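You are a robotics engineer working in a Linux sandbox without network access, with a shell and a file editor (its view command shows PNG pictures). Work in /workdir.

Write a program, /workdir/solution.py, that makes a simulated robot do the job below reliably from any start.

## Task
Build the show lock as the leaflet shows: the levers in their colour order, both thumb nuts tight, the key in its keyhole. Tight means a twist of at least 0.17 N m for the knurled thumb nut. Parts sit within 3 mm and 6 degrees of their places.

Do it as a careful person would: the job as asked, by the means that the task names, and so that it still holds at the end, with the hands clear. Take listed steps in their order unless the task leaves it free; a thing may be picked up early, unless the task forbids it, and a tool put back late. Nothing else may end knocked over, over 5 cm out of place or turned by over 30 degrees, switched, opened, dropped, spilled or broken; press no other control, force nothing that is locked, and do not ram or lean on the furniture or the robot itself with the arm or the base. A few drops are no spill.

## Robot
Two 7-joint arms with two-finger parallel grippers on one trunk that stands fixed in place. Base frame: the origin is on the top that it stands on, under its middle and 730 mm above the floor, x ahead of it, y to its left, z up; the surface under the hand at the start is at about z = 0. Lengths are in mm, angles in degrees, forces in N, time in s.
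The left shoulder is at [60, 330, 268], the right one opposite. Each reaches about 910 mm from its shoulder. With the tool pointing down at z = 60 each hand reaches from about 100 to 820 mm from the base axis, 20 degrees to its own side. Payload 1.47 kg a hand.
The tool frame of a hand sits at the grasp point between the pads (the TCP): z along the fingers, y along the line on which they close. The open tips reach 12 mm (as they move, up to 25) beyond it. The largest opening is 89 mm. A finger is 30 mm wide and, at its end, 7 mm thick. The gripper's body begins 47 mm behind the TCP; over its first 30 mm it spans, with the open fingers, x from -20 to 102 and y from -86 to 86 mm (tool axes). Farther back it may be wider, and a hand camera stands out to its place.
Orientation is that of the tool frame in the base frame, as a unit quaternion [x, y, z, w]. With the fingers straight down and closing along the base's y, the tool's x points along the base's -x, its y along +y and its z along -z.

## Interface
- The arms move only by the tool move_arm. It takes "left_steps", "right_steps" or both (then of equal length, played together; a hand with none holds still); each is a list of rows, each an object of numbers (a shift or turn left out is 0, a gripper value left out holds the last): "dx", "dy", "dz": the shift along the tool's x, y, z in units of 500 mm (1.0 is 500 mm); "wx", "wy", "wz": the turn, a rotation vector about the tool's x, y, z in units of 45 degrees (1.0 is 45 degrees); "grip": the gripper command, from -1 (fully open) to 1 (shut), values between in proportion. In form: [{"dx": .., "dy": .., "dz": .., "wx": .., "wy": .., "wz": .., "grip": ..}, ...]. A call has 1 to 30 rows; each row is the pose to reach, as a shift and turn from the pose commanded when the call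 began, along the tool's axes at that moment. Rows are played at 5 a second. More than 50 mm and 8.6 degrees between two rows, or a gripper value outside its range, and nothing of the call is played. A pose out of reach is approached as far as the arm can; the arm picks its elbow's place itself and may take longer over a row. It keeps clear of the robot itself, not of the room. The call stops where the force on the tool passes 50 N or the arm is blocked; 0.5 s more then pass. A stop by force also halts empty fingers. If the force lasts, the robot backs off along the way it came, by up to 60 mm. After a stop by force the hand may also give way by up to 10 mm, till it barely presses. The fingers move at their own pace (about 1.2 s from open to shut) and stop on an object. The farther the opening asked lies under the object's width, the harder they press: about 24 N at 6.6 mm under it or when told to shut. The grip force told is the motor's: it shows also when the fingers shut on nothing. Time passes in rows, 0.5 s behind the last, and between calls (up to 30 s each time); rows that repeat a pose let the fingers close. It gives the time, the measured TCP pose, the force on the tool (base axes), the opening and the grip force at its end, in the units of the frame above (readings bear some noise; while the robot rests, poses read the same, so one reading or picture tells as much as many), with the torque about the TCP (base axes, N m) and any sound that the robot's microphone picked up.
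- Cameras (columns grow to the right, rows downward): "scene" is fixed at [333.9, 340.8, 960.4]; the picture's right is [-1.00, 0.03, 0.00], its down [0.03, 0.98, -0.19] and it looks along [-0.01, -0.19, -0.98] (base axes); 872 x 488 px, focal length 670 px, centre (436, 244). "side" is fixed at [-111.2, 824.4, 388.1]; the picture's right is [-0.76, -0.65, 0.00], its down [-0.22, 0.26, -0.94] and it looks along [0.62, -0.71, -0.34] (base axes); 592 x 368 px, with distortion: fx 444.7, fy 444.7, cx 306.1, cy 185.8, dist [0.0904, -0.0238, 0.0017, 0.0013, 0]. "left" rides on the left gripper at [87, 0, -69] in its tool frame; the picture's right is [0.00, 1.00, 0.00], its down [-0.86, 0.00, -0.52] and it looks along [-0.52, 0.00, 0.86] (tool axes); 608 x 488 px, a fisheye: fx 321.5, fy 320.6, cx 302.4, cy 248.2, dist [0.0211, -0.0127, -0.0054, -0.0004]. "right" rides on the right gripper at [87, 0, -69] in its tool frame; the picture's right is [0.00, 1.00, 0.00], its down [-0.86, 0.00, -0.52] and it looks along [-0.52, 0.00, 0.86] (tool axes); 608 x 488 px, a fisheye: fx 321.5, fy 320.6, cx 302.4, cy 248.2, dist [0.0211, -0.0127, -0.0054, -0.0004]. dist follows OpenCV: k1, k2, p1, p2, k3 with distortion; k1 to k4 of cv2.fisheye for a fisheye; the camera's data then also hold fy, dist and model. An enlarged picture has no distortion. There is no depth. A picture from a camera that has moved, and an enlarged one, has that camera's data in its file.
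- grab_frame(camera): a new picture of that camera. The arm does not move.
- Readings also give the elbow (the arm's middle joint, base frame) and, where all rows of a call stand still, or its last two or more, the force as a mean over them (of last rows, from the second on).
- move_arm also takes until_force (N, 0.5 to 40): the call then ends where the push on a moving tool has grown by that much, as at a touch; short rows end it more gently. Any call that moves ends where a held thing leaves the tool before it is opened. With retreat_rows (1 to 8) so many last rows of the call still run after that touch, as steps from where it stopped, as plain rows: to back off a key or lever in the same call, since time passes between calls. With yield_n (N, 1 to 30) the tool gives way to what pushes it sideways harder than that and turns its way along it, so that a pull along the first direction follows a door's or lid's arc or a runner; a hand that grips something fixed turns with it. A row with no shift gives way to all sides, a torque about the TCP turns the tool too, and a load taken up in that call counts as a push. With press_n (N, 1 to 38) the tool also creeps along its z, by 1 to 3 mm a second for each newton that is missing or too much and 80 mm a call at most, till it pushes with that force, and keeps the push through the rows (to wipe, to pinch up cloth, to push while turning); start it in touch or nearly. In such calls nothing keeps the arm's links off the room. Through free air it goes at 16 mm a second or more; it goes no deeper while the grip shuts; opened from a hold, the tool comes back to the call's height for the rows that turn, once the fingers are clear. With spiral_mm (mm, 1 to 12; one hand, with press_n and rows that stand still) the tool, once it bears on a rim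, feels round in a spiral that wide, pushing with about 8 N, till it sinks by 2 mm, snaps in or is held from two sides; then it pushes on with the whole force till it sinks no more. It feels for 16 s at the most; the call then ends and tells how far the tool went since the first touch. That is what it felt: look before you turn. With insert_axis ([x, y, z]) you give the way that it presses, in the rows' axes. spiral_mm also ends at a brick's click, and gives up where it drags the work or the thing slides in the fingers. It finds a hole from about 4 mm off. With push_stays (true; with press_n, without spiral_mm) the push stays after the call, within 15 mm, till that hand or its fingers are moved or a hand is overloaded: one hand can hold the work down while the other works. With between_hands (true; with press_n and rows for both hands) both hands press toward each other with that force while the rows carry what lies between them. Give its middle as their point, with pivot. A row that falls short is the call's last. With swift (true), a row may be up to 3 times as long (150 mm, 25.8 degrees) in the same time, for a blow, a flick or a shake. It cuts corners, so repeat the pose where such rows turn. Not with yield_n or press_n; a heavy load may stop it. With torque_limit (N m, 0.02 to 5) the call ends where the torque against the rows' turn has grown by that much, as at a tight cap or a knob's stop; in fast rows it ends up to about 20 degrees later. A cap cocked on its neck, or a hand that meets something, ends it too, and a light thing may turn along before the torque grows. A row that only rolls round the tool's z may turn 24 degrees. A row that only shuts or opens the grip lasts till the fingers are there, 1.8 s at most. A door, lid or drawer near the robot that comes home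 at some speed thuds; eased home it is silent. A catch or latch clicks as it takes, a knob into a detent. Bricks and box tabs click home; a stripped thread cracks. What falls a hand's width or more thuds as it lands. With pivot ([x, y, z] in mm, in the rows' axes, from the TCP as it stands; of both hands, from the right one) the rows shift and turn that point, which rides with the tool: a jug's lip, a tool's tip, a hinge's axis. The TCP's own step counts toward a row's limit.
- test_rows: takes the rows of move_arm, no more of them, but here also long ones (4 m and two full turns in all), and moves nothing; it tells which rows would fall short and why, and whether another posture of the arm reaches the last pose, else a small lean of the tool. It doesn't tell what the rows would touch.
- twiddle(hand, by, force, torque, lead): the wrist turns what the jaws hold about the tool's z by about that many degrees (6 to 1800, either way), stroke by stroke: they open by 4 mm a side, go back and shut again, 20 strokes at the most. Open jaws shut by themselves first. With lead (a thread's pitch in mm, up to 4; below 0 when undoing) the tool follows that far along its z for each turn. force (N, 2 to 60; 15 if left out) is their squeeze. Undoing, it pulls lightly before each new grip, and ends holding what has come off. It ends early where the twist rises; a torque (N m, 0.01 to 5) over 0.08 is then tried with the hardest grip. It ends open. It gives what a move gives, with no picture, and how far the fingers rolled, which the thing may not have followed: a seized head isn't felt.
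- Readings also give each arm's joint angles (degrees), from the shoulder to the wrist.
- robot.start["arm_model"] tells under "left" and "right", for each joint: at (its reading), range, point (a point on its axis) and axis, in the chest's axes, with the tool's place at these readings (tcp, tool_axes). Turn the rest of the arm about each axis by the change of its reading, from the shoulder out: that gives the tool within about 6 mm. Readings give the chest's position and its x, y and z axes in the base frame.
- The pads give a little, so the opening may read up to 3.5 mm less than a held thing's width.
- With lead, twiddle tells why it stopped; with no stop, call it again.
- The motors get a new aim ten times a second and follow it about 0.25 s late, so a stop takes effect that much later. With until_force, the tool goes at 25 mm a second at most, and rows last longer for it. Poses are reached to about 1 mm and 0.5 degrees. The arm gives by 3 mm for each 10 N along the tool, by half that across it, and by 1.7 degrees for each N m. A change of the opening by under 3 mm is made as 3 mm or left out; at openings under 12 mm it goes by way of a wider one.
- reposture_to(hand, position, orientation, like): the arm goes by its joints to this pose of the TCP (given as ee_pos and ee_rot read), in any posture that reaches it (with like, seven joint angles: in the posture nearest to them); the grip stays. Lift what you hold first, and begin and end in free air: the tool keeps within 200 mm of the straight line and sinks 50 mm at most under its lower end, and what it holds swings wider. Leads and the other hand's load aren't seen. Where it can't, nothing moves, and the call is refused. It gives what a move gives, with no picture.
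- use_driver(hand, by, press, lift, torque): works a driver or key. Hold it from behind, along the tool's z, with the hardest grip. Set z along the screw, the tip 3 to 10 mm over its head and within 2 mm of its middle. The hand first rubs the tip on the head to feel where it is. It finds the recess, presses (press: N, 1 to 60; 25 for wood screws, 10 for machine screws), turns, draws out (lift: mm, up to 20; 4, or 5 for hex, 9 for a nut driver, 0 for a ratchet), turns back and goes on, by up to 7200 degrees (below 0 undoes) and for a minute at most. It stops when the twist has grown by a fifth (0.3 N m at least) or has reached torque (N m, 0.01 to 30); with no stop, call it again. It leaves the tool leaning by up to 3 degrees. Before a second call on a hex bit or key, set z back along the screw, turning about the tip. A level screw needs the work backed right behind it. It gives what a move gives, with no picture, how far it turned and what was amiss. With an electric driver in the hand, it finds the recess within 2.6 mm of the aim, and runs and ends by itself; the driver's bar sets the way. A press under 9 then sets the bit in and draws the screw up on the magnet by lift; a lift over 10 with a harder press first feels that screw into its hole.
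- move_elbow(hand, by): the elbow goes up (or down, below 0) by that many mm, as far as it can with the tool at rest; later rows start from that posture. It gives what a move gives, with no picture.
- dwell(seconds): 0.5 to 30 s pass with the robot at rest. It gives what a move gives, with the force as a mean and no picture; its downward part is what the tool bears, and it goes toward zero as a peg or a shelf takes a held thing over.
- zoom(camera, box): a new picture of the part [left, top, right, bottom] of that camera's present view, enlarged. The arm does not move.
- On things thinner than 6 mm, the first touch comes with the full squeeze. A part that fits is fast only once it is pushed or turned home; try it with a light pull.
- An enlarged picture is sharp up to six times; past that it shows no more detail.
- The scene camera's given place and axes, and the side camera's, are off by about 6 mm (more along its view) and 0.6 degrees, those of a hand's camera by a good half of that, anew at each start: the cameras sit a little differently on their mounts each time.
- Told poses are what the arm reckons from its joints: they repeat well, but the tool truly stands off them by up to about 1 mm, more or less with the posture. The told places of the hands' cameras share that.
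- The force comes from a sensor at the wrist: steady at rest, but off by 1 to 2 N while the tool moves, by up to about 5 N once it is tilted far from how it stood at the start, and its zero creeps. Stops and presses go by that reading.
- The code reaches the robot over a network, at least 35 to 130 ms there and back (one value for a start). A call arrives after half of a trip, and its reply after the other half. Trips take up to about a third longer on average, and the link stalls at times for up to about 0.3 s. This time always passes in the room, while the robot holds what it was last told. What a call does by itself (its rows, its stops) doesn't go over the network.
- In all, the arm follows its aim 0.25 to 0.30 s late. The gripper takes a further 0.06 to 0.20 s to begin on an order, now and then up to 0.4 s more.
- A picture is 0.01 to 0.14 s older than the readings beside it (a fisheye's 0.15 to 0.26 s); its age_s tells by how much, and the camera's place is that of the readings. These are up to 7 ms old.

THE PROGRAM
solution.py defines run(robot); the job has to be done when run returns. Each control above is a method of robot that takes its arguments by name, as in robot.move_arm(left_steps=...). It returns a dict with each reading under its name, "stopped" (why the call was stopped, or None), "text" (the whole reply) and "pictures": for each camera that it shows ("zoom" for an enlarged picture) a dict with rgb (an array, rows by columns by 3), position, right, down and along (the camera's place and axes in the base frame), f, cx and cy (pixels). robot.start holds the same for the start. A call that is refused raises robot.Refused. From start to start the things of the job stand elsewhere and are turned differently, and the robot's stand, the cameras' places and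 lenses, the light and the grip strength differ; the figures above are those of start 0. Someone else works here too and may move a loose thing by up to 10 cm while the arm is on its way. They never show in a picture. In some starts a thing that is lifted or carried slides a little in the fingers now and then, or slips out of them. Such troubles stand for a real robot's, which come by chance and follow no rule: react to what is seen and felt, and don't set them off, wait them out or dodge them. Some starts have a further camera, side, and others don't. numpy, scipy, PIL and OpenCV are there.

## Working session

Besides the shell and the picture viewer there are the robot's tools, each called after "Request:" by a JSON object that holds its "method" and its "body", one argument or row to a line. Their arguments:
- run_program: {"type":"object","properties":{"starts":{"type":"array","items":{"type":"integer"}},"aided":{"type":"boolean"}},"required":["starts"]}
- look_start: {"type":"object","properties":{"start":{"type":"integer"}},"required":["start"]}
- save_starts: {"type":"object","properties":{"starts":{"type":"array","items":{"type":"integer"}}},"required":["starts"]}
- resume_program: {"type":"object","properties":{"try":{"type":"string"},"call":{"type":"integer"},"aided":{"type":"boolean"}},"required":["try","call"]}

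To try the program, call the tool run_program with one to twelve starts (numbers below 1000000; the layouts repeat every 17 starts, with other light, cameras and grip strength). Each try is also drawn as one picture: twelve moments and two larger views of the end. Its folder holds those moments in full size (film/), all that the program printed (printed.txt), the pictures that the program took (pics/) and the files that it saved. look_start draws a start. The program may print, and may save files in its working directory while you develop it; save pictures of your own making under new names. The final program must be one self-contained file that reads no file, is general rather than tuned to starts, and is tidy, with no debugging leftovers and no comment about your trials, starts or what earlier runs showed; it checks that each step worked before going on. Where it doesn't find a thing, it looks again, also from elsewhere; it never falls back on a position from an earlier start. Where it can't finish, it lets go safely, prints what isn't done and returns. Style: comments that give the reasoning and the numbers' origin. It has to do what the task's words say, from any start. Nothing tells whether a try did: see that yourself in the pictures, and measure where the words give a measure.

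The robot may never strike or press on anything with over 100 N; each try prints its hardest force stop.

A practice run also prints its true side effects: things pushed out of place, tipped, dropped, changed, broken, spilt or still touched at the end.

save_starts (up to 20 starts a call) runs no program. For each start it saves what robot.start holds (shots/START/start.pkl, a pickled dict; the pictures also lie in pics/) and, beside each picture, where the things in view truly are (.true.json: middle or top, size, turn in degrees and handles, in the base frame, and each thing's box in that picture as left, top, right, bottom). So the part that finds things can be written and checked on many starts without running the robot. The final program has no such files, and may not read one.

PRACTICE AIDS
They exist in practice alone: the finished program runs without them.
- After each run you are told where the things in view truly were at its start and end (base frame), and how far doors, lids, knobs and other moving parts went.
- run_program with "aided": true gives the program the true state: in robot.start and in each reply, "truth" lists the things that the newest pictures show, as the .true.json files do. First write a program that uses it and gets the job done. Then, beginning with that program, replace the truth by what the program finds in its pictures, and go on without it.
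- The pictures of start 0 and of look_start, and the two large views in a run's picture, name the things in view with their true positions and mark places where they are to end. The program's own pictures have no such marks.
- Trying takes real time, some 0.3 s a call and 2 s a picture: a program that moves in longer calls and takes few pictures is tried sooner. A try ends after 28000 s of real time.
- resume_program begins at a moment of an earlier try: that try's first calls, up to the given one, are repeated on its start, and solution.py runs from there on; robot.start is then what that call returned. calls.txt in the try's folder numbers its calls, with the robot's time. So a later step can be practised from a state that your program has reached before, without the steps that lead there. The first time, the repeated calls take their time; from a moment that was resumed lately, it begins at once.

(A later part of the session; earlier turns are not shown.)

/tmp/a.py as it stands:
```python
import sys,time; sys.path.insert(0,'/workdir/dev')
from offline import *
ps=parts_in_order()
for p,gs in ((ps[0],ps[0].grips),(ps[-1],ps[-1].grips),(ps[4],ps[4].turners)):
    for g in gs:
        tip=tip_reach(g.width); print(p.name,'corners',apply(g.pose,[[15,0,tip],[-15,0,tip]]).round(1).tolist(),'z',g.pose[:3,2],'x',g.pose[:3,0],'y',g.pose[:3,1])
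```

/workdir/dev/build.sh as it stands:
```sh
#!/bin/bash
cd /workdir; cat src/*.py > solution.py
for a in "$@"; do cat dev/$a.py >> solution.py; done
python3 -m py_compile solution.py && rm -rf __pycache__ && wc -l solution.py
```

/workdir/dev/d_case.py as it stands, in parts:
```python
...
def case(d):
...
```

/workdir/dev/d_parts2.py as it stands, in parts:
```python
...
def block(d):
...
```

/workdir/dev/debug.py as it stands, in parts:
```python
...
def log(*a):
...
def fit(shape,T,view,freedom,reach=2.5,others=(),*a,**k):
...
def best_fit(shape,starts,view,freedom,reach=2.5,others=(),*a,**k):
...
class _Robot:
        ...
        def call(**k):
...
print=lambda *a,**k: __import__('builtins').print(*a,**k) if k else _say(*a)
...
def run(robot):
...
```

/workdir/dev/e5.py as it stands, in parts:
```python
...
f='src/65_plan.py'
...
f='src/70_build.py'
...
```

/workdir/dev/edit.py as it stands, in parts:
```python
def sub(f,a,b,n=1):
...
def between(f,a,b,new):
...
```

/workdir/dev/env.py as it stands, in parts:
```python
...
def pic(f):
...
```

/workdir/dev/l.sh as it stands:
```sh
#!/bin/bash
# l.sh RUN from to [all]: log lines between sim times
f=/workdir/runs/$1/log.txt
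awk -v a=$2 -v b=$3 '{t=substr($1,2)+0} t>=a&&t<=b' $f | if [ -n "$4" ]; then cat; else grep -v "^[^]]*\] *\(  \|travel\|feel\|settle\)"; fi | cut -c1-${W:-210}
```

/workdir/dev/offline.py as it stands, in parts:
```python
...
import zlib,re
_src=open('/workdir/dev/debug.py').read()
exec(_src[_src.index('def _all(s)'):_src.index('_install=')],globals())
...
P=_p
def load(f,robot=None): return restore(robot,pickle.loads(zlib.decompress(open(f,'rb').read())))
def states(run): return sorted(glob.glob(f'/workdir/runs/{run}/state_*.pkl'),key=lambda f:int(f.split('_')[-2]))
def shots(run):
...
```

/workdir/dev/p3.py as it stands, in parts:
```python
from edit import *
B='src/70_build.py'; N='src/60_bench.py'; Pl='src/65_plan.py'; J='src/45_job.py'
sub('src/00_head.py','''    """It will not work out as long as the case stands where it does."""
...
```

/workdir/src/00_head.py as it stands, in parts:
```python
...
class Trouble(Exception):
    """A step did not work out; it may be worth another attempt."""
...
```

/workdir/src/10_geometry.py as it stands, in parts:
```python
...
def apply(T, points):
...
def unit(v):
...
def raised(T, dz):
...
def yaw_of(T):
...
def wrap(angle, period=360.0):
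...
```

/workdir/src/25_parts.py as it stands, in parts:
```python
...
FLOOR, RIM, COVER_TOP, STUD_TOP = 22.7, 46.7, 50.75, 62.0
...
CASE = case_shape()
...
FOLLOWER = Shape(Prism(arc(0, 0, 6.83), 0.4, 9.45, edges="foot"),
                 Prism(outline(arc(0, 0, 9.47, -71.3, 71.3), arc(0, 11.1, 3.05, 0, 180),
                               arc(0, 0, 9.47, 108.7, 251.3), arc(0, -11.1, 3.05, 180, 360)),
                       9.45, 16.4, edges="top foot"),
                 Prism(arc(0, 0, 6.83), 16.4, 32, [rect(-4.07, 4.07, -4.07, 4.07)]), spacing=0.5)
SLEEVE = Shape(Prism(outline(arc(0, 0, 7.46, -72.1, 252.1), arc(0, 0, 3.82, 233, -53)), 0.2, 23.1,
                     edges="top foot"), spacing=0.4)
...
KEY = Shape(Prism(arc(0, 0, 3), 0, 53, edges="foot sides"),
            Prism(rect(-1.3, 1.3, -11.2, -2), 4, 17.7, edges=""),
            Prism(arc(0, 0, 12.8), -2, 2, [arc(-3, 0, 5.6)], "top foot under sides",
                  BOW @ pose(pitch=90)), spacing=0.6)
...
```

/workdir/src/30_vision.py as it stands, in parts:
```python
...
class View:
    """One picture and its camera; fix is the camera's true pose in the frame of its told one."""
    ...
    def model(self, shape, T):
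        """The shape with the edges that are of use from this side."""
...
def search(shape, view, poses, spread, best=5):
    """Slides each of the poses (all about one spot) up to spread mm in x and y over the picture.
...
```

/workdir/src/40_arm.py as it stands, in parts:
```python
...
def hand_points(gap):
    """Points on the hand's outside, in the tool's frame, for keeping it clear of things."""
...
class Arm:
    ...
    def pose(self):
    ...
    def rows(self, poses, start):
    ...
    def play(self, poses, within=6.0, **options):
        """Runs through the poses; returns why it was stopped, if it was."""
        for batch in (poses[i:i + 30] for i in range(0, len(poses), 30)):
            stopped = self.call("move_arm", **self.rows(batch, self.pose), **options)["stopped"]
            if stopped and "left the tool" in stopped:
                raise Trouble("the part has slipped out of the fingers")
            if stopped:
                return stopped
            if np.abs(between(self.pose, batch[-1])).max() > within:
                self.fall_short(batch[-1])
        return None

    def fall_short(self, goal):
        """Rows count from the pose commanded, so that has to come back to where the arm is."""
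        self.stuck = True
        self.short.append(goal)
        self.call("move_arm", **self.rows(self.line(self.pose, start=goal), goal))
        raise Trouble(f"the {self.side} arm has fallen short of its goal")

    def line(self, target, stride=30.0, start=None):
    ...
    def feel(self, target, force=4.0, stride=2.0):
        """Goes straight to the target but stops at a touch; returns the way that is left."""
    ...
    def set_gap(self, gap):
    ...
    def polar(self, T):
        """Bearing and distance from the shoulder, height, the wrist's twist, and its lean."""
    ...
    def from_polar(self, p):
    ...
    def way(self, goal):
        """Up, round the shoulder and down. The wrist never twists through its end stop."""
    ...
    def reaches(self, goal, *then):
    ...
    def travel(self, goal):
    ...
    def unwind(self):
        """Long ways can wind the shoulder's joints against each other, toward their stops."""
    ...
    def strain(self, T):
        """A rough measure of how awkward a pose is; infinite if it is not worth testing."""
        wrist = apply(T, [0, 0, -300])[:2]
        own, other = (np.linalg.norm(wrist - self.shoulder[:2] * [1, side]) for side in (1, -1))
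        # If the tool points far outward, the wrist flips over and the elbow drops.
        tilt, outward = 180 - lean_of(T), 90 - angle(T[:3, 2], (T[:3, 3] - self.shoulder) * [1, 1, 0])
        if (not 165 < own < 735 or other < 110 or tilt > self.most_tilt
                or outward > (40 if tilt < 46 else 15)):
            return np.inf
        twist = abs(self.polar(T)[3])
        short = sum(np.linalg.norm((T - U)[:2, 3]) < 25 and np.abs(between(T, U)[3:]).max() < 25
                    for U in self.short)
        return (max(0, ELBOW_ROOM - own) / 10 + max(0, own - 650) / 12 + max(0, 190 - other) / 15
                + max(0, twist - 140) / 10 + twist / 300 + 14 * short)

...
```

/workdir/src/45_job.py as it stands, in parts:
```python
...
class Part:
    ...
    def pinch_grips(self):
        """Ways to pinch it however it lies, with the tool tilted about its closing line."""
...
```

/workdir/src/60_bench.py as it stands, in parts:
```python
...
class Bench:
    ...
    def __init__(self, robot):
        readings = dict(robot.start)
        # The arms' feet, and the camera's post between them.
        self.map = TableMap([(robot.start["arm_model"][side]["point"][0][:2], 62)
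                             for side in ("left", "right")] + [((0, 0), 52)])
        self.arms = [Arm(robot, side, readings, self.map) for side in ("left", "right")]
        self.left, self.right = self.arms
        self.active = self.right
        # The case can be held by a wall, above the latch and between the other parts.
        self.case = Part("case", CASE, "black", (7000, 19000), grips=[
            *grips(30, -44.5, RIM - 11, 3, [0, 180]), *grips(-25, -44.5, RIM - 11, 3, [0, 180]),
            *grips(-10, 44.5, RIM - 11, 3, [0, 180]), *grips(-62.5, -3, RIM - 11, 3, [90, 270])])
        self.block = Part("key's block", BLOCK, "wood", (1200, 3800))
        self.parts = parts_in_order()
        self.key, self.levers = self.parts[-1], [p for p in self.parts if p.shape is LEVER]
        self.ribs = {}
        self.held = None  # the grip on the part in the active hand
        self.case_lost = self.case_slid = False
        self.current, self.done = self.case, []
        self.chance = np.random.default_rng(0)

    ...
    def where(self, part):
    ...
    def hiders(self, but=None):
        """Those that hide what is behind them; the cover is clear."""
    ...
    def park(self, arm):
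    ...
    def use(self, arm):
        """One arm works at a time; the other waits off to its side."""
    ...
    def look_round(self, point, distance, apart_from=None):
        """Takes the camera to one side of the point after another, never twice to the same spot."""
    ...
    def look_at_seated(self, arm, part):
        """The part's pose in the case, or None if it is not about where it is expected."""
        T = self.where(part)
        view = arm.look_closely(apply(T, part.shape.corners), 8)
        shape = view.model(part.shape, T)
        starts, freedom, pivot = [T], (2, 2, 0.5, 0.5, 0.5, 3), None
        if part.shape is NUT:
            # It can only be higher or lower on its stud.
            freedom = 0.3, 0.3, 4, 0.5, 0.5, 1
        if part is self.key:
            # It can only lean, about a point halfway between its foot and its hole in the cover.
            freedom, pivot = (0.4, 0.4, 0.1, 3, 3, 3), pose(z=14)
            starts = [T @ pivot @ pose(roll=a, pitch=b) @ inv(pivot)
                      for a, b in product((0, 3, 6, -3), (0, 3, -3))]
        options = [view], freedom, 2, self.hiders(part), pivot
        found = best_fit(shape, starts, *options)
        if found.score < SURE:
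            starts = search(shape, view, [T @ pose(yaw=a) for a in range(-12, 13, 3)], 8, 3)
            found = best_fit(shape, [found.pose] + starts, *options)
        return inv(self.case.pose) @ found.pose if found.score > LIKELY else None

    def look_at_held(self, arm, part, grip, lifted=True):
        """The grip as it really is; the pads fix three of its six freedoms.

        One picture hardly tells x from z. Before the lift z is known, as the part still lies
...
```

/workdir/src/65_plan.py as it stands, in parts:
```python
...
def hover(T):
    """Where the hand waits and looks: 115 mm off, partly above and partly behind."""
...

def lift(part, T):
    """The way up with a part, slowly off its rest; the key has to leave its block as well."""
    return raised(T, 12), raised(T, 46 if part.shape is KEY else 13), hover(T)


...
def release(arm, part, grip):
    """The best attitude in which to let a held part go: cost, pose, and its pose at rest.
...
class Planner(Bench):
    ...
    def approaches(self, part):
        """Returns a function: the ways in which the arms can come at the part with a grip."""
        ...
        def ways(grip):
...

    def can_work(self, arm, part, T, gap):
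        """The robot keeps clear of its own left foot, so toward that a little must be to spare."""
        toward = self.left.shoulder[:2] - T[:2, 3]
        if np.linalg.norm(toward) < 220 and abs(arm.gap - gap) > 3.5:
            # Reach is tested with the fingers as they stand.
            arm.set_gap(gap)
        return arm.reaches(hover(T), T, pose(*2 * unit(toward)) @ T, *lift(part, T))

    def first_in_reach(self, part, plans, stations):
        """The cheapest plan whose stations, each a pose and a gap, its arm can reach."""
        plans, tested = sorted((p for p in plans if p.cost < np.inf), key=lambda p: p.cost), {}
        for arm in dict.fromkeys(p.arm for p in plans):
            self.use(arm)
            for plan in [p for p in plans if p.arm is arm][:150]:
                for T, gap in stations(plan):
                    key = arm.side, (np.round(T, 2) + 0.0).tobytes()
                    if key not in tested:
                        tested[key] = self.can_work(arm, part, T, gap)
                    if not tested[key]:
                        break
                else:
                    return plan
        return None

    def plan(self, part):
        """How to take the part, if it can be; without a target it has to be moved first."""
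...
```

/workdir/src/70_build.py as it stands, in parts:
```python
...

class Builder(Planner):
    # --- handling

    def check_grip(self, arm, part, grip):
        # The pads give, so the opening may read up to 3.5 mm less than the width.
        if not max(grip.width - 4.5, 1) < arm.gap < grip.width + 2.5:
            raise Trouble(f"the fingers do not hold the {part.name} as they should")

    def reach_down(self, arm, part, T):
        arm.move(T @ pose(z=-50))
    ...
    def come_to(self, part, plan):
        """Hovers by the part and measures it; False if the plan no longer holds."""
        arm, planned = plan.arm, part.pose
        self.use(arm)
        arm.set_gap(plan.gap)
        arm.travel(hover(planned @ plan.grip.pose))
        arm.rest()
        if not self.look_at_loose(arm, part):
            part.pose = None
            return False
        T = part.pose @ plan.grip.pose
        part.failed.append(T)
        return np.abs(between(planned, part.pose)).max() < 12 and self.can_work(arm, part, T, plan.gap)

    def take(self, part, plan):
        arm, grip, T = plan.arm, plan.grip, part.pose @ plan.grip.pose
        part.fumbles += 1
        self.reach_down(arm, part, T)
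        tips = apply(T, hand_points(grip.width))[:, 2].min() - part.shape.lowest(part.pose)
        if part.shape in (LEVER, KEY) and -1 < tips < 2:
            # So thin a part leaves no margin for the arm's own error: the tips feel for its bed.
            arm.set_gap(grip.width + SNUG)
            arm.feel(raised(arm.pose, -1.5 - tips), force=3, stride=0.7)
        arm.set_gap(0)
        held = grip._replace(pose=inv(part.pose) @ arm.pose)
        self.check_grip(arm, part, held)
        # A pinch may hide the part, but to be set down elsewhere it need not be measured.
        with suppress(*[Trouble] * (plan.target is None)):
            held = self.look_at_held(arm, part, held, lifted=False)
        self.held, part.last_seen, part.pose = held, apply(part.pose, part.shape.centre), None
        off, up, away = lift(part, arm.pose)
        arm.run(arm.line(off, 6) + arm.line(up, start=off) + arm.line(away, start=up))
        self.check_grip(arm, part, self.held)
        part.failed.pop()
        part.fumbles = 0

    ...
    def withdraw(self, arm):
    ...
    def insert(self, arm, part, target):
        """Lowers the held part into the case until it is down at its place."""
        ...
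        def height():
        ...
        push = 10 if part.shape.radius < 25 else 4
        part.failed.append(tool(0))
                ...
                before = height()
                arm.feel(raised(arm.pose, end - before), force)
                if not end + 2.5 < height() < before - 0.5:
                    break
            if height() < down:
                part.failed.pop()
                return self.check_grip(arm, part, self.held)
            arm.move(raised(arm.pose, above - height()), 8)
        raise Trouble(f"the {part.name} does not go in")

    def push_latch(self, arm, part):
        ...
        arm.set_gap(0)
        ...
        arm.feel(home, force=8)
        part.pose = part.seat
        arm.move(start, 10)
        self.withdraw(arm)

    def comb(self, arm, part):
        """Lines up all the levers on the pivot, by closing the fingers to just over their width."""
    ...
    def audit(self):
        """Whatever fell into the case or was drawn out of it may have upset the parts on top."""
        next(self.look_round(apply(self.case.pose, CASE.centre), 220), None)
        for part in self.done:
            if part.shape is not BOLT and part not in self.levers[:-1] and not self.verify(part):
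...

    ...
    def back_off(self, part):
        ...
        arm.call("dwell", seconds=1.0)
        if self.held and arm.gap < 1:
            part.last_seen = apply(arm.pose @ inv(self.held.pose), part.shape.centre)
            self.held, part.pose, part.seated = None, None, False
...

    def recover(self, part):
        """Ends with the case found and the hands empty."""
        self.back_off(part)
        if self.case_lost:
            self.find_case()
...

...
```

```bash
cd /workdir/dev && cat edit.py && cat > /tmp/e1.py <<'EOF'
import sys; sys.path.insert(0,'/workdir/dev')
from edit import *
sub('40_arm', '''            if np.abs(between(self.pose, batch[-1])).max() > within:
                self.fall_short(batch[-1])
        return None

    def fall_short(self, goal):
        """Rows count from the pose commanded, so that has to come back to where the arm is."""
        self.stuck = True
        self.short.append(goal)
        self.call("move_arm", **self.rows(self.line(self.pose, start=goal), goal))
        raise Trouble(f"the {self.side} arm has fallen short of its goal")
''', '''            if np.abs(between(self.pose, batch[-1])).max() > within:
                self.stuck = True
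                self.short.append(batch[-1])
                raise Trouble(f"the {self.side} arm has fallen short of its goal")
        return None
''')
sub('40_arm', '''        own, other = (np.linalg.norm(wrist - self.shoulder[:2] * [1, side]) for side in (1, -1))
''', '''        feet = self.shoulder[:2] * [[1, 1], [1, -1]]
        own, other = np.linalg.norm(wrist - feet, axis=1)
        # The robot keeps the hand some 75 mm from the axes of its feet.
        spare = np.linalg.norm(apply(T, hand_points(30))[:, None, :2] - feet, axis=2).min() - 75
''')
sub('40_arm', '''        if (not 165 < own < 735 or other < 110 or tilt > self.most_tilt
''', '''        if (not 165 < own < 735 or other < 110 or spare < -3 or tilt > self.most_tilt
''')
sub('40_arm', '''                + max(0, twist - 140) / 10 + twist / 300 + 14 * short)''', '''                + max(0, 15 - spare) + max(0, twist - 140) / 10 + twist / 300 + 14 * short)''')
sub('65_plan', '''def lift(part, T):
    """The way up with a part, slowly off its rest; the key has to leave its block as well."""
    return raised(T, 12), raised(T, 46 if part.shape is KEY else 13), hover(T)
''', '''def lift(T):
    """The way up with a part: off its rest, then along the fingers till the key is out of its block."""
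    return raised(T, 12), raised(T @ pose(z=-34), 12), hover(T)
''')
sub('65_plan', '''        return arm.reaches(hover(T), T, pose(*2 * unit(toward)) @ T, *lift(part, T))''', '''        return arm.reaches(hover(T), T, pose(*2 * unit(toward)) @ T, *lift(T))''')
sub('65_plan', '''def can_work(self, arm, part, T, gap):''', '''def can_work(self, arm, T, gap):''')
sub('65_plan', '''self.can_work(arm, part, T, gap)''', '''self.can_work(arm, T, gap)''')
sub('70_build', '''self.can_work(arm, part, T, plan.gap)''', '''self.can_work(arm, T, plan.gap)''')
sub('70_build', '''        off, up, away = lift(part, arm.pose)
        arm.run(arm.line(off, 6) + arm.line(up, start=off) + arm.line(away, start=up))''', '''        off, up, away = lift(arm.pose)
        arm.run(arm.line(off, 6) + arm.line(up, start=off) + arm.line(away, start=up))''')
EOF
python3 /tmp/e1.py; cd /workdir; grep -n "first_in_reach" src/*.py; sed -i "s/^_wrap(Arm,'fall_short'.*/_wrap(Arm,'play',lambda s,a,r:'')/" dev/debug.py; W=250 dev/l.sh 026_start123 0 99999 all | grep -n -A14 -B6 "gap 21.8" | head -60
```

```text
def sub(f,a,b,n=1):
    f='/workdir/'+f; s=open(f).read(); assert a in s,(f,a[:60]); open(f,'w').write(s.replace(a,b) if n==0 else s.replace(a,b,n))
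def between(f,a,b,new):
    f='/workdir/'+f; s=open(f).read(); i=s.index(a); j=s.index(b,i) if b else len(s); open(f,'w').write(s[:i]+new+s[j:])
src/65_plan.py:92:    def first_in_reach(self, part, plans, stations):
src/65_plan.py:126:            part.ending = self.first_in_reach(part, direct, lambda plan: at_part(plan) + at_case(plan))
src/65_plan.py:129:            part.ending = self.first_in_reach(part, endings, at_case)
src/65_plan.py:138:        return self.first_in_reach(part, moves, at_part)
src/65_plan.py:147:        return self.first_in_reach(part, plans, lambda p: [(T @ p.grip.pose, 0) for T in track[::8]])
src/65_plan.py:184:                if plan := self.first_in_reach(case, plans, lambda p: [(T @ p.grip.pose, p.gap) for T in ends]):
116-[334s c198] plan === bolt (216.1,332.8,0.4 y-177.9 l0.2) left cost 4.7 gap 31.6 pick [  1. 124.  30.   1.   0. -25.   0.] RELAY w21.6
117-[341s c200] travel left [  1. 153. 139.   1.] J [-26. -40.  25. 163.  12.  81. -13.] elbow [-68. 242. 522.]
118-[342s c202]   fit BOLT 0.95 (216.5,333.5,0.2 y-177.9 l0.1)
119-[347s c205] feel left -0.24 off [-0.49 -0.05 -0.23 -0.17  0.08 -0.28] F [0.2, 0.1, 0.3]
120-[354s c210] settle [ 0.33  0.65 -0.46  0.19  0.09 -0.24]
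121-[355s c212]   fit BOLTw 0.92 (216.3,333.8,-0.4 y-178.3 l0.1)
122:[355s c212] look_at_held bolt change [ 0.16 -0.52  0.67  0.13  0.06  0.35] gap 21.8
123-[358s c214] free_place (360.0,340.0,0.0 y120.0 l0.0)(360.0,340.0,0.0 y120.0 l0.0)
124-[364s c215] travel left [  2. 299. 138. -62.] J [-22. -15.  32. 146. -13.  63. -44.] elbow [ 40. 292. 563.]
125:[370s c217]    move_arm {'until_force': 4.0} | stopped in row 12 (left hand): TOUCH line, as far along as the tool got [345.0, 366.9, 32.2] F [0.1, -0.2, -1.4] M [0.04, 0.03, 0.0] gap 21.8
126-[370s c217] feel left 3.44 off [ 1.15  0.41  3.26 -0.06 -0.36  0.  ] F [0.1, -0.2, -1.4]
127-[374s c221] plan === bolt (360.0,340.0,0.0 y120.0 l0.0) left cost 1.2 gap 47.4 pick [  8. 285.  32.  22.  -0.  -0.  -0.] place [-29. 242.  54.  21.]
128-[382s c223] travel left [  9. 284. 147.  21.] J [-34. -34.  26. 159.  18.  54.   7.] elbow [-33. 241. 536.]
129-[384s c225]   fit BOLT 1.00 (360.9,340.8,-0.3 y120.2 l0.1)
130-[389s c228] feel left 0.13 off [-0.51  0.4   0.14 -0.05  0.04  0.1 ] F [-0.5, 0.2, 0.2]
131-[394s c232] settle [ 0.07  0.4   0.54 -0.05  0.04  0.1 ]
132-[395s c234]   fit BOLT 0.82 (361.1,341.2,-0.5 y120.1 l0.4)
133-[395s c234] look_at_held bolt change [ 0.64 -0.21  0.04  0.23 -0.4   0.08] gap 38.1
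134-[402s c236] travel left [-29. 241. 144.  22.] J [ -3. -50.  34. 166.  29.  62.  -2.] elbow [-136.  290.  488.]
135-[403s c238]   fit BOLT 0.99 (266.8,176.8,111.9 y82.4 l0.4)
136-[403s c238] look_at_held bolt change [ 0.03 -0.34 -0.45  0.08 -0.26 -0.05] gap 38.1
137-[403s c239]   fit CASE 0.92 (267.4,154.3,-0.1 y82.2 l0.1)
138-[407s c241] feel left 0.30 off [ 0.01  0.41  0.32  0.07 -0.21  0.18] F [-0.2, 0.1, -1.6]
139-[408s c243]   fit BOLT 0.99 (268.4,175.9,50.1 y82.4 l0.3)
--
242-[624s c390]   fit CASE 0.97 (267.1,154.3,-0.0 y82.2 l0.1)
243-[628s c392] feel left -0.18 off [ 0.43 -0.26 -0.18  0.05  0.1   0.06] F [-0.6, 0.0, 0.5]
244-[629s c394]   fit LEVER 0.90 (264.5,154.1,49.0 y82.1 l0.3)
245-[629s c394] look_at_held gold lever change [ 0.1   0.32  0.44 -0.01 -0.29 -0.02] gap 30.0
246-[629s c395]   fit CASE 0.94 (266.6,154.0,-0.1 y82.2 l0.0)
247-[631s c396] settle [-0.23  0.46  0.18 -0.02  0.02  0.04]
248:[633s c397]    move_arm {'until_force': 4} | stopped in row 9 (left hand): TOUCH line, as far along as the tool got [271.1, 178.4, 61.5] F [-1.0, 0.7, 0.9] M [0.02, -0.07, 0.01] gap 21.8
249-[633s c397] feel left 3.45 off [-1.62  2.54  3.49 -0.16  0.01 -0.07] F [-1.0, 0.7, 0.9]
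250:[634s c398]    move_arm {'until_force': 4} | stopped in row 3 (left hand): TOUCH line, as far along as the tool got [271.3, 178.2, 61.5] F [-0.5, 0.3, 0.5] M [0.03, -0.06, -0.01] gap 21.8
251-[634s c398] feel left 3.46 off [-0.12  0.22  3.46 -0.    0.   -0.09] F [-0.5, 0.3, 0.5]
252-[637s c400] install TROUBLE the fingers do not hold the gold lever as they should
253-[637s c400] PRINT Another attempt is needed: the fingers do not hold the gold lever as they should.
254-[642s c403] free_place (159.8,80.3,2.1 y119.8 l4.2)(159.9,80.2,0.0 y119.8 l0.0)
255-[647s c404] travel left [-69. 249. 143.   9.] J [ 38. -40.  30. 161.  22.  62. -10.] elbow [-78. 404. 521.]
256:[652s c406]    move_arm {'until_force': 4.0} | stopped in row 9 (left hand): TOUCH line, as far along as the tool got [147.1, 102.0, 40.3] F [-0.6, 0.4, -1.4] M [-0.06, -0.08, 0.0] gap 21.8
257-[652s c406] feel left 14.07 off [ 0.47 -0.32 14.09 -0.02 -0.22  0.1 ] F [-0.6, 0.4, -1.4]
258-[656s c408] recover done
259-[667s c411] travel left [ 55. 400. 330.   0.] J [-27. -17. -24. 116.  -7.  80.   7.] elbow [ 15. 330. 562.]
260-[672s c412]    reposture_to {'hand': 'left', 'position': [289.53057454041846, 657.7608177155967, 330.0], 'like': [-150, 44, 121, 113, -37, 94, 33], 'orientation': [0.8870108331782218, 0.46174861323503374, -5.431374888303681e-17, 2.827394806045066e-17
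261-[672s c414] plan === gold lever (159.9,80.2,0.0 y119.8 l0.0) right cost 13.2 gap 40.0 pick [ 79. 442.  25.  41.   0.   0.   0.] place [ 68. 551.  57.  14.]
262-[686s c417] travel right [ 79. 443. 141.  41.] J [ 34.   2.  45. 131.  -2.  48. -39.] elbow [  79. -272.  559.]
263-[687s c419]   fit LEVER 0.42 (159.5,75.6,0.0 y124.8 l0.0)
264-[692s c421] travel right [ 76. 422. 199.  54.] J [ 37. -15.  31. 139.  34.  50. -85.] elbow [  17. -329.  563.]
265-[693s c423]   fit CASE 0.75 (268.0,154.4,-0.0 y81.2 l0.1)
266-[699s c425] travel right [ 76. 422. 199.  -7.] J [ 26. -30.  51. 147.  35.  37. -18.] elbow [ -62. -344.  539.]
267-[700s c427]   fit CASE 0.83 (268.5,154.8,-0.1 y81.1 l0.0)
268-[709s c430] travel right [ 76. 421. 199. 116.] J [  39.    2.   29.  120.   16.   71. -131.] elbow [  85. -276.  560.]
269-[710s c432]   fit CASE 0.82 (268.1,153.9,-0.1 y81.2 l0.0)
270-[721s c435] travel right [ 76. 423. 200. -65.] J [  4. -45.  72. 136.  31.  53.  45.] elbow [-139. -295.  486.]Traceback (most recent call last):
  File "/tmp/e1.py", line 3, in <module>
    sub('40_arm', '''            if np.abs(between(self.pose, batch[-1])).max() > within:
    ~~~^^^^^^^^^^^^^^^^^^^^^^^^^^^^^^^^^^^^^^^^^^^^^^^^^^^^^^^^^^^^^^^^^^^^^^^^^^^^^^^^^^
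                    self.fall_short(batch[-1])
                    ^^^^^^^^^^^^^^^^^^^^^^^^^^
    ...<12 lines>...
            return None
            ^^^^^^^^^^^
    ''')
    ^^^^
  File "/workdir/dev/edit.py", line 2, in sub
    f='/workdir/'+f; s=open(f).read(); assert a in s,(f,a[:60]); open(f,'w').write(s.replace(a,b) if n==0 else s.replace(a,b,n))
                       ~~~~^^^
FileNotFoundError: [Errno 2] No such file or directory: '/workdir/40_arm'
```

```bash
cd /workdir/dev && sed -i "s#sub('\([0-9][0-9]_[a-z]*\)'#sub('src/\1.py'#" /tmp/e1.py && python3 /tmp/e1.py && cat > /tmp/e2.py <<'EOF'
import sys; sys.path.insert(0,'/workdir/dev')
from edit import *
P,B='src/65_plan.py','src/70_build.py'
sub(P,'def first_in_reach(self, part, plans, stations)','def first_in_reach(self, plans, stations)')
sub(P,'self.first_in_reach(part, ','self.first_in_reach(',0)
sub(P,'self.first_in_reach(case, ','self.first_in_reach(',0)
sub(B,'''        # The pads give, so the opening may read up to 3.5 mm less than the width.
        if not max(grip.width - 4.5, 1) < arm.gap < grip.width + 2.5:
''','''        if not narrowest(grip) < arm.gap < grip.width + 2.5:
''')
sub(B,'''class Builder(Planner):
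''','''def narrowest(grip):
    """The pads give, so the opening may read up to 3.5 mm less than the part's width."""
    return max(grip.width - 4.5, 1)


class Builder(Planner):
''')
sub(B,'''                arm.feel(raised(arm.pose, end - before), force)
                if not end + 2.5 < height() < before - 0.5:
                    break
            if height() < down:
                part.failed.pop()
                return self.check_grip(arm, part, self.held)
''','''                arm.feel(raised(arm.pose, end - before), force)
                self.check_grip(arm, part, self.held)
                if not end + 2.5 < height() < before - 0.5:
                    break
            if height() < down:
                part.failed.pop()
                return
''')
sub(B,'''        if self.held and arm.gap < 1:
''','''        # Down in the case, fingers that have lost their part may have shut on another.
        low = apply(arm.pose, hand_points(0))[:, 2].min() < STUD_TOP
        if self.held and arm.gap <= (narrowest(self.held) if low else 1):
''')
sub(B,'''        part.pose = part.seat
        self.withdraw(arm)

    def steady''','''        part.pose, self.stirred = part.seat, False
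        self.withdraw(arm)

    def steady''')
sub(B,'''        next(self.look_round(apply(self.case.pose, CASE.centre), 220), None)
''','''        if self.stirred:
            self.use(self.levers[-1].ending.arm)
            self.comb(self.active, self.levers[-1])
        next(self.look_round(apply(self.case.pose, CASE.centre), 220), None)
''')
sub(B,'''        """Ends with the case found and the hands empty."""
''','''        """Ends with the case found and the hands empty."""
        self.stirred = True
''')
sub('src/60_bench.py','''        self.case_lost = self.case_slid = False
''','''        self.case_lost = self.case_slid = False
        self.stirred = False  # something has gone wrong since the levers were lined up
''')
EOF
python3 /tmp/e2.py; cat t_seat.py; cat ../src/30_vision.py | sed -n 75,186p; grep -n ">>> follower\|>>> sleeve\|UPSET\|upset" ../runs/026_start115/log.txt | cut -c1-150
```

```text
from offline import *
import sys
for run in sys.argv[1:]:
  sh=shots(run); L=open(f'/workdir/runs/{run}/log.txt').read().split('\n')
  b=load(states(run)[-1]); key=b.key; key.pose=key.seat; key.seated=True; last=None; print(run)
  for i,l in enumerate(L):
    m=re.match(r'\[\d+s c(\d+)\] inspect >>> key (.*)',l)
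    if not m: continue
    c=int(m[1]); j=max(j for j in range(i) if 'fit CASE' in L[j]); old=re.search(r'fit KEYw? (\S+)',L[i-1])
    if c-1 not in sh or c not in sh: continue
    side=sh[c-1].split('_')[-1][:-4]; arm=getattr(b,side); wide=pic(sh[c-1]); z=pic(sh[c])
    Tt=View(wide).told@inv(arm.mount); arm.readings=dict(arm.readings)
    arm.readings[side+'_ee_pos']=Tt[:3,3]; arm.readings[side+'_ee_rot']=Rotation.from_matrix(Tt[:3,:3]).as_quat(); arm.readings[side+'_finger_gap']=36.
    arm.look_closely=lambda *a: arm.view(z)
    q=re.search(r'\((.*),(.*),(.*) y(\S+)',L[j]); b.case.pose=pose(float(q[1]),float(q[2]),0,float(q[4])); b.measure_case(arm.view(wide))
    r=b.look_at_seated(arm,key)
    sc=None if r is None else _fit(arm.view(z).model(KEY,b.case.pose@r),b.case.pose@r,[arm.view(z)],[.01]*6,2,b.hiders(key)).score if 0 else fit(arm.view(z).model(KEY,b.case.pose@r),b.case.pose@r,[arm.view(z)],[.01]*6,2,b.hiders(key)).score
    print(c,'old',old and old[1],m[2],'new',sc and round(sc,2),None if r is None else (np.round(misplacement(key,r),1),np.round(between(key.seat,r),1)))
    along = unit(view.project(points + 0.1 * tangents) - uv)
    across = along[:, ::-1] * [1, -1]
    mm = np.linalg.norm(points - view.eye, axis=1, keepdims=True) / view.picture["f"]
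    span = max(reach / np.median(mm), 2.5)
    offsets = np.arange(-int(span) - 2, int(span) + 3)
    line = uv[:, None] + offsets[:, None] * across[:, None]
    profile = sum(view.colours(line + k * along[:, None]) for k in (-2, 0, 2)) / 3
    slope = np.linalg.norm(profile[:, 2:] - profile[:, :-2], axis=2) / 2
    left, middle, right = slope[:, :-2], slope[:, 1:-1], slope[:, 2:]
    # 2.5 grey levels a pixel stand clear of the grain; nearness counts for more than strength.
    peaks = (middle >= left) & (middle > right) & (middle > 2.5) & view.heeds(line[:, 2:-2])
    merit = peaks * np.sqrt(middle) * np.exp(-(offsets[2:-2] / span) ** 2)
    k = merit.argmax(1)
    a, b, c = (s[np.arange(len(k)), k] for s in (left, middle, right))
    offset = offsets[2:-2][k] + (a - c) / np.minimum(2 * (a - 2 * b + c), -1e-6)
    return across * mm, np.where(peaks.any(1), offset * mm[:, 0], np.nan)


Fit = namedtuple("Fit", "pose score")


def fit(shape, T, views, freedom, reach=2.5, others=(), axes=None):
    """Moves the shape from pose T until its edges lie on those of the pictures.

    freedom is how far (mm, degrees) it may plausibly be from T, along and about axes, which
    ride on the shape and are level unless given. Rounded edges make a thing look some 0.15 mm
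    fatter or thinner with the light; that is fitted too, lest it be taken for a change of
    distance. The score is the share of the visible edge that is found within 0.3 mm or 1.3 pixels.
    """
    axes = inv(T) @ pose(*apply(T, shape.centre)) if axes is None else axes
    start, stiffness, fat = T @ axes, np.diag(1 / np.square([*freedom, 0.15])), 0.0
    nudges = [axes @ step(0.01 * e) @ inv(axes) for e in np.eye(6)]

    def compare(view, seen):
        local, outward = shape.points[seen] + fat * shape.outward[seen], shape.outward[seen]
        points = apply(T, local)
        normals, miss = find_edges(view, points, shape.tangents[seen] @ T[:3, :3].T, span)
        nudged = np.array([apply(T @ d, local) for d in nudges] + [apply(T, local + 0.01 * outward)])
        return normals, miss, 100 * ((view.project(nudged) - view.project(points)) * normals).sum(2).T

    for n, span in enumerate(np.r_[np.geomspace(reach, 0.5, 7), 0.5, 0.5]):
        if n % 4 == 0:
            showing = [view.shows(shape, T, others) for view in views]
            if min(seen.sum() for seen in showing) < 20:
                return Fit(T, 0.0)
        normals, miss, J = map(np.concatenate, zip(*map(compare, views, showing)))
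        found, move = np.isfinite(miss), np.zeros(7)
        J, miss, strayed = J[found], miss[found], np.r_[between(start, T @ axes), fat]
        for _ in range(4):
            # Neighbouring points err alike, so each counts as a measurement good to 0.4 mm.
            weight = 1 / (1 + ((miss - J @ move) / (0.35 * span)) ** 2) ** 2 / 0.4 ** 2
            move = np.linalg.solve((J.T * weight) @ J + stiffness,
                                   (J.T * weight) @ miss - stiffness @ strayed)
        T, fat = T @ axes @ step(move[:6]) @ inv(axes), np.clip(fat + move[6], -0.3, 0.3)
    limit = np.maximum(0.3, 1.3 * np.linalg.norm(normals[found], axis=1))
    found[found] = np.abs(miss - J @ move) < limit
    # The short edges across a long thing count for as much as all those along it.
    normals = unit(normals)
    weight = (normals @ inv(normals.T @ normals / len(normals) + 0.05 * np.eye(2)) * normals).sum(1)
    return Fit(T, np.average(found, weights=weight))


def best_fit(shape, starts, *arguments, **options):
    return max((fit(shape, T, *arguments, **options) for T in starts), key=lambda f: f.score)


def plan_grid(x, y, z, half_x, half_y, cell):
    gx, gy = np.meshgrid(np.arange(-half_x, half_x, cell), np.arange(-half_y, half_y, cell))
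    return np.stack([gx + x, gy + y, np.full_like(gx, z)], -1)


def search(shape, view, poses, spread, best=5):
    """Slides each of the poses (all about one spot) up to spread mm in x and y over the picture.

    The picture is flattened onto the plane of the shape's edges, where a shift of the shape is
    a shift of its image. Edge directions are compared as doubled angles, so that it does not
    matter which side is the brighter. Returns the best few distinct poses.
    """
    cell = np.clip(shape.radius / 70, 0.3, 1.0)
    spot = np.median(apply(poses[0], shape.points), axis=0)
    spot[:2] = apply(poses[0], shape.centre)[:2]

    def flatten(points):
        rays = points - view.eye
        return (view.eye + rays * ((spot[2] - view.eye[2]) / rays[:, 2:]) - spot) @ [1, 1j, 0]

    drawings = []
    for T in poses:
        seen = shape.shows(apply(inv(T), view.eye))
        at = flatten(apply(T, shape.points[seen]))
        along = flatten(apply(T, shape.points[seen] + 0.1 * shape.tangents[seen])) - at
        drawings.append((at, -along ** 2 / np.abs(along) / np.abs(along).sum()))
    half = max(np.abs(at).max() for at, _ in drawings) + 2
    uv = view.project(plan_grid(*spot, half + spread, half + spread, cell))
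    flat = cv2.GaussianBlur(view.colours(uv), (0, 0), 0.8)
    g = cv2.Sobel(flat, cv2.CV_32F, 1, 0) / 8 + 1j * cv2.Sobel(flat, cv2.CV_32F, 0, 1) / 8
    edges = (g ** 2).sum(2) / ((np.abs(g) ** 2).sum(2) + 4.0 ** 2) * (view.covers(uv) & view.heeds(uv))
    edges = cv2.GaussianBlur(np.dstack([edges.real, edges.imag]).astype(np.float32), (0, 0), 1.2)
    results = []
    for T, (at, weight) in zip(poses, drawings):
        template = np.zeros((int(2 * half / cell),) * 2 + (2,), np.float32)
        rows, columns = np.round((np.array([at.imag, at.real]) + half) / cell).astype(int)
        np.add.at(template, (rows, columns), np.c_[weight.real, weight.imag])
        _, value, _, (dx, dy) = cv2.minMaxLoc(cv2.matchTemplate(edges, template, cv2.TM_CCORR))
        results.append((value, pose(dx * cell - spread, dy * cell - spread) @ T))
    chosen = []
    for _, T in sorted(results, key=lambda r: -r[0]):
        if len(chosen) < best and all(np.abs(between(T, U)).max() > 5 for U in chosen):
            chosen.append(T)
    return chosen


142:[369s c240] inspect >>> sleeve [0.8 0.6] [-0.3  0.7 -0.1  0.1 -0.1 -0.5]
162:[412s c273] inspect >>> follower [0.3 0.6] [   0.     0.2    0.1   -0.1   -0.2 -179.4]
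298:[727s c483] PRINT UPSET follower_turn
310:[752s c506] inspect >>> sleeve [0.5 0.2] [ 0.1  0.5 -0.   0.1 -0.   0.2]
313:[753s c509] inspect >>> follower [0.5 1.6] [  0.3  -0.4   0.1   0.3   0.4 178.4]
```

```bash
cd /workdir/dev && cat > t_seat2.py <<'EOF'
from offline import *
import sys
for run in sys.argv[1:]:
  sh=shots(run); L=open(f'/workdir/runs/{run}/log.txt').read().split('\n'); out=[]
  for i,l in enumerate(L):
    m=re.match(r'\[\d+s c(\d+)\] inspect >>> (follower|sleeve) (.*)',l)
    if not m or 'None' in l: continue
    c=int(m[1]); j=max(j for j in range(i) if 'fit CASE' in L[j])
    if c-1 not in sh or c not in sh: continue
    b=load([f for f in states(run) if int(f.split('_')[-2])<c][-1]); part=[p for p in b.parts if p.name==m[2]][0]
    part.pose=part.seat; part.seated=True
    side=sh[c-1].split('_')[-1][:-4]; arm=getattr(b,side); wide=pic(sh[c-1]); z=pic(sh[c])
    Tt=View(wide).told@inv(arm.mount); arm.readings=dict(arm.readings)
    arm.readings[side+'_ee_pos']=Tt[:3,3]; arm.readings[side+'_ee_rot']=Rotation.from_matrix(Tt[:3,:3]).as_quat(); arm.readings[side+'_finger_gap']=20.
    q=re.search(r'\((.*),(.*),(.*) y(\S+)',L[j]); b.case.pose=pose(float(q[1]),float(q[2]),0,float(q[4]))
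    view=arm.view(z); T=b.where(part); shape=view.model(part.shape,T)
    fs=[fit(shape,T@pose(yaw=a),[view],(2,2,.5,.5,.5,3),2,b.hiders(part)) for a in range(0,part.period,10)]
    r=[(round(f.score,2),round(wrap(yaw_of(inv(T)@f.pose),part.period))) for f in fs]
    best=max(r); other=max([x for x in r if abs(wrap(x[1]-best[1],part.period))>5])
    out.append(f'{m[2][0]}{c}: {r[0][0]}@{r[0][1]} best {best[0]}@{best[1]} next {other[0]}@{other[1]}')
  print(run[4:],' | '.join(out))
EOF
for r in ../runs/026_start1*; do (python3 t_seat2.py $(basename $r) 2>&1 | tail -1) & done; wait
```

```text
start113 s312: 0.97@2 best 0.97@2 next 0.84@-8 | f343: 1.0@0 best 1.0@0 next 0.72@90
start123 s278: 0.98@0 best 0.98@0 next 0.83@100 | f306: 0.98@0 best 0.98@0 next 0.76@90
start121 s247: 0.99@-2 best 0.99@-2 next 0.9@-10 | f283: 0.99@0 best 0.99@0 next 0.83@89 | s574: 0.22@1 best 0.31@180 next 0.29@-59
start115 s240: 0.98@-1 best 0.98@-1 next 0.85@8 | f273: 0.98@1 best 0.99@1 next 0.74@87 | s506: 1.0@0 best 1.0@0 next 0.98@-40 | f509: 0.69@-2 best 0.96@-19 next 0.75@74
start120 s290: 0.98@0 best 0.98@2 next 0.86@-7 | f322: 0.99@0 best 0.99@1 next 0.84@-89 | s568: 0.99@0 best 0.99@0 next 0.96@100 | f571: 0.96@0 best 0.98@0 next 0.71@90
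start112 s310: 0.98@-1 best 0.98@-1 next 0.86@8 | f340: 0.99@0 best 1.0@-1 next 0.78@-86 | s613: 0.99@-1 best 0.99@-1 next 0.91@-10 | f685: 0.98@0 best 0.99@0 next 0.78@90 | s694: 1.0@-1 best 1.0@-1 next 0.92@10 | f703: 0.94@0 best 0.94@0 next 0.68@90
start118 s276: 0.97@0 best 0.97@0 next 0.85@-21 | f305: 0.96@0 best 0.96@1 next 0.75@18 | s876: 0.99@-1 best 0.99@-1 next 0.88@-10 | f985: 0.97@0 best 0.98@0 next 0.76@17 | s994: 0.99@-1 best 0.99@-1 next 0.97@50 | f1003: 0.98@0 best 0.98@0 next 0.76@-89
start122 s220: 0.99@0 best 0.99@0 next 0.88@-10 | f251: 0.96@0 best 0.96@0 next 0.71@19 | s483: 0.98@0 best 0.98@0 next 0.97@-10 | f486: 0.97@0 best 0.97@0 next 0.71@90 | s572: 0.99@0 best 0.99@0 next 0.89@8 | f575: 0.98@0 best 0.98@0 next 0.71@-90
start119 s262: 0.98@1 best 0.98@1 next 0.88@10 | f296: 0.99@1 best 0.99@1 next 0.76@20 | s517: 1.0@0 best 1.0@0 next 0.91@-20 | f611: 0.99@1 best 0.99@1 next 0.76@21 | s620: 0.99@0 best 0.99@0 next 0.89@19 | f629: 0.95@1 best 0.95@1 next 0.69@9
start116 s208: 0.99@-1 best 0.99@-1 next 0.89@10 | f240: 0.98@0 best 0.99@0 next 0.77@90 | s517: 0.28@1 best 0.3@10 next 0.28@1 | s556: 0.99@3 best 0.99@3 next 0.88@-10 | f565: 0.94@0 best 0.95@0 next 0.7@90 | s574: 0.98@3 best 0.99@5 next 0.92@-40
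start117 s215: 0.99@1 best 0.99@1 next 0.88@10 | f243: 0.97@0 best 0.99@0 next 0.78@85 | s477: 0.25@0 best 0.3@-10 next 0.3@-180 | s705: 0.29@0 best 0.38@-38 next 0.37@-151 | s776: 1.0@-2 best 1.0@-2 next 0.9@-8 | f785: 0.95@0 best 0.96@0 next 0.7@-89 | s794: 1.0@-2 best 1.0@-2 next 0.88@9
start114 s273: 0.98@1 best 0.98@2 next 0.88@-6 | f303: 0.97@0 best 0.97@0 next 0.73@90 | s634: 0.19@1 best 0.26@150 next 0.25@60 | s702: 1.0@-1 best 1.0@-1 next 0.89@-10 | f711: 0.98@0 best 0.98@0 next 0.72@88 | s720: 0.99@-1 best 0.99@-1 next 0.89@10 | f753: 0.94@0 best 0.96@0 next 0.69@85 | s762: 0.99@0 best 0.99@0 next 0.98@-20
```

```bash
cd /workdir/dev && cat > /tmp/e3.py <<'EOF'
import sys; sys.path.insert(0,'/workdir/dev')
from edit import *
sub('src/60_bench.py','''            found = best_fit(shape, [found.pose] + starts, *options)
        return inv(self.case.pose)''','''            found = best_fit(shape, [found.pose] + starts, *options)
        if part.shape in (FOLLOWER, SLEEVE):
            # Most of their edges are round, and fit however they are turned.
            turned = best_fit(shape, [found.pose @ pose(yaw=a) for a in range(10, part.period, 10)], *options)
            found = turned if turned.score > found.score + 0.05 else found
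        return inv(self.case.pose)''')
EOF
python3 /tmp/e3.py; cat > t_rank.py <<'EOF'
from offline import *
import sys,time
run,name=sys.argv[1:3]
for f in [f for f in states(run) if name in f][:int(sys.argv[3])]:
    b=load(f); part=[p for p in b.parts if p not in b.done][0]
    if part.pose is None: continue
    t=time.time(); ways=b.approaches(part); moves=[]
    for grip in chain(part.pinch_grips(), part.turners):
        moves += [way._replace(cost=way.cost + grip.penalty + release(way.arm, part, grip)[0]) for way in ways(grip)]
    moves.sort(key=lambda p:p.cost); print(f,P(part.pose),len(moves),round(time.time()-t,1),'s')
    for p in moves[:8]+moves[20:60:10]:
        T=part.pose@p.grip.pose; sp=np.linalg.norm(apply(T,hand_points(30))[:,:2]-b.left.shoulder[:2],axis=1).min()
        print('  ',p.arm.side,round(p.cost,1),p.gap,np.round(p.arm.polar(T)),'clear',round(sp,1))
EOF
python3 t_rank.py 026_start116 nut 1
```

```text
/workdir/runs/026_start116/state_602_nut.pkl (136.9,380.1,0.0 y2.2 l0.1) 11 0.8 s
   left 21.3 33.0 [ 34. 101.  30.   6.  -0. -25.  -0.] clear 75.9
   left 23.8 33.0 [ 32. 100.  30. -12.   0. -25.  -0.] clear 74.1
   left 25.3 33.0 [ 34. 101.  33.   6.   0. -35.  -0.] clear 73.5
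   left 26.7 33.0 [  34.  107.   28. -174.    0.   55.   -0.] clear 77.0
   left 28.5 33.0 [ 31. 106.  28. 169.   0.  55.  -0.] clear 75.2
   left 28.7 33.0 [  34.  103.   29. -174.    0.   45.   -0.] clear 74.1
   left 29.5 33.0 [ 34. 107.  29.   6.   0. -15.  -0.] clear 72.7
   left 30.0 33.0 [ 32. 103.  29. 168.   0.  45.  -0.] clear 72.3
```

```bash
cd /workdir && grep -H "plan ===" runs/0{18,19,20,23,25,26}_start*/log.txt | python3 -c "
import sys,re,math
for l in sys.stdin:
    m=re.search(r'runs/(\S+)/log.txt:\[(\d+)s c(\d+)\] plan === (.*?) \((.*?),(.*?),(.*?) y.*?\) (.*)',l)
    if m and math.hypot(float(m[5])-60,float(m[6])-330)<125:
        s=int(m[1].split('start')[1]); print('L%d'%(s%17),m[1],m[3],m[4],m[5],m[6],'r=%.0f'%math.hypot(float(m[5])-60,float(m[6])-330),m[8][:110])
" | sort | head -50; grep "test:" runs/026_start116/log.txt | awk -F'[][]' '{split($2,a,"c"); if (a[2]>602 && a[2]<776) print $3}' | sed 's/short by.*//' | sort | uniq -c | sort -rn | head
```

```text
L1 019_start35 780 nut 109.7 411.9 r=96 left cost 6.6 gap 33.0 pick [ 59.  99.  30.   1.   0. -25.  -0.] RELAY w23
L1 020_start52 577 nut 109.4 411.2 r=95 left cost 6.7 gap 33.0 pick [ 59. 102.  30.   1.   0. -35.  -0.] RELAY w23
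L1 023_start69 687 nut 108.3 411.1 r=94 left cost 6.7 gap 33.0 pick [ 59. 102.  30.   1.   0. -35.   0.] RELAY w23
L1 025_start103 588 nut 109.2 409.3 r=93 left cost 6.9 gap 33.0 pick [ 58. 102.  30.   2.   0. -25.   0.] RELAY w23
L12 019_start46 233 bolt 176.1 304.7 r=119 right cost 2.7 gap 47.4 pick [ 76. 650.  31.  15.  -0.  15.   0.] RELAY w37.4
L12 019_start46 292 bolt 167.9 278.0 r=120 NONE
L12 023_start80 303 bolt 178.9 352.4 r=121 left cost 17.4 gap 26.0 pick [ 11. 126.  36.  -1.  -0. -35.  -0.] RELAY w16
L14 018_start14 646 nut 136.0 380.4 r=91 NONE
L14 018_start14 739 nut 136.3 380.6 r=92 left cost 10.8 gap 33.0 pick [ 34. 100.  30.   6.   0. -25.  -0.] RELAY w23
L14 026_start116 1177 nut 136.0 380.7 r=91 NONE
L14 026_start116 1305 nut 136.8 380.4 r=92 left cost 10.1 gap 33.0 pick [ 34. 101.  30.   6.  -0. -25.  -0.] RELAY w23
L14 026_start116 775 nut 136.9 380.1 r=92 NONE
L3 019_start37 477 sleeve 160.2 299.9 r=105 right cost 3.3 gap 25.0 pick [  80.  636.   33. -100.    0.  -15.    0.] RELAY w15
L8 018_start8 575 nut 124.5 262.0 r=94 right cost 6.6 gap 33.0 pick [  83.  588.   30. -143.    0.  -25.   -0.] RELAY w23
L8 023_start76 475 nut 125.0 260.9 r=95 right cost 6.4 gap 33.0 pick [  83.  589.   29. -123.   -0.  -15.   -0.] RELAY w23
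L8 025_start110 559 nut 124.9 261.8 r=94 right cost 6.6 gap 33.0 pick [  83.  588.   30. -143.   -0.  -25.    0.] RELAY w23
L9 018_start9 151 latch bar 160.3 299.7 r=105 left cost 12.9 gap 37.9 pick [-36. 111.  36.  11.  -0. -25.  -0.] RELAY w27.9
L9 019_start43 122 latch bar 160.3 300.6 r=105 right cost 6.5 gap 37.9 pick [  82.  603.   34. -107.   -0.  -15.   -0.] RELAY w27.9
L9 025_start111 129 latch bar 160.6 299.7 r=105 right cost 6.5 gap 37.9 pick [  82.  602.   34. -107.   -0.  -15.   -0.] RELAY w27.9
     40    test: left hand would fall short: row 26, 27, 28, 29 (row 26: the arm would meet the robot's body; 
     25    test: left hand would fall short: row 26, 27, 28, 29, 30 (row 26: the arm would meet the robot's body; 
     13    test: right hand would fall short: row 26, 27, 28, 29, 30 (row 26: the arm would meet the robot's body; 
     13    test: left hand would fall short: row 21, 22, 23, 24 (row 21: the arm would meet the robot's body; 
     12    test: left hand would fall short: row 20, 21, 22, 23 (row 20: the arm would meet the robot's body; 
      6    test: left hand would fall short: row 23, 24, 25, 26 (row 23: the arm would meet the robot's body; 
      5    test: left hand would fall short: row 24, 25, 26, 27, 28 (row 24: the arm would meet the robot's body; 
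      4    test: left hand would fall short: row 21, 22, 23, 24, 25 (row 21: the arm would meet the robot's body; 
      4    test: left hand would fall short: row 19, 20, 21, 22, 23 (row 19: the arm would meet the robot's body; 
      4    test: left hand would fall short: row 19, 20, 21, 22 (row 19: the arm would meet the robot's body; 
```

```bash
cd /workdir && cat > dev/probe_foot.py <<'EOF'


def run(robot):
    import re, pickle
    np.set_printoptions(suppress=True, linewidth=200, precision=1)
    out = open('probe.txt', 'w'); res = []
    b = Builder(robot); arm = b.left
    b.park(b.right); b.active = b.left
    for twist0, twists, tilts in ((0, (0, 10, 20, 40, 60, 90), (0, 10, 15, 20, 25, 30, 35, 40, 45)), (170, (180, 170, 160, 140, 120), (-25, -35, -40, -45, -50, -55))):
        arm.stuck = True; arm.unwind()
        arm.travel(arm.from_polar([33, 260, 170, twist0, 0, 0, 0]))
        for gap in (33, 28):
            arm.set_gap(gap)
            for twist in twists:
                line = []
                for tilt in tilts:
                    T0 = arm.from_polar([33, 100, 30, twist, 0, -tilt, 0])
                    T0 = raised(T0, 0.8 - apply(T0, hand_points(25))[:, 2].min())
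                    def at(r): return pose(*(r - 100) * apply(pose(yaw=33), [1, 0, 0])) @ T0
                    lo = None
                    for rs in (np.arange(200, 70, -5.0), None):
                        if rs is None: rs = np.r_[np.linspace(200, lo + 12, 8), np.arange(lo + 6, lo - 1, -0.5)]
                        poses = [raised(at(230), 60)] + [at(r) for r in rs]
                        text = arm.call('test_rows', **arm.rows(poses, arm.pose))['text']
                        m = re.search(r'row (\d+)', text) if 'every row' not in text else None
                        k = int(m[1]) if m else len(poses)
                        lo = rs[min(max(k - 2, 0), len(rs) - 1)]
                    res.append((gap, twist, tilt, lo, at(lo), text[:140]))
                    line.append(f'{tilt}:{lo:.1f}')
                print('gap', gap, 'twist', twist, ' '.join(line), file=out, flush=True)
    pickle.dump(res, open('res.pkl', 'wb'))
    arm.stuck = True; arm.unwind()
EOF
dev/build.sh probe_foot
```

```text
2313 solution.py
```

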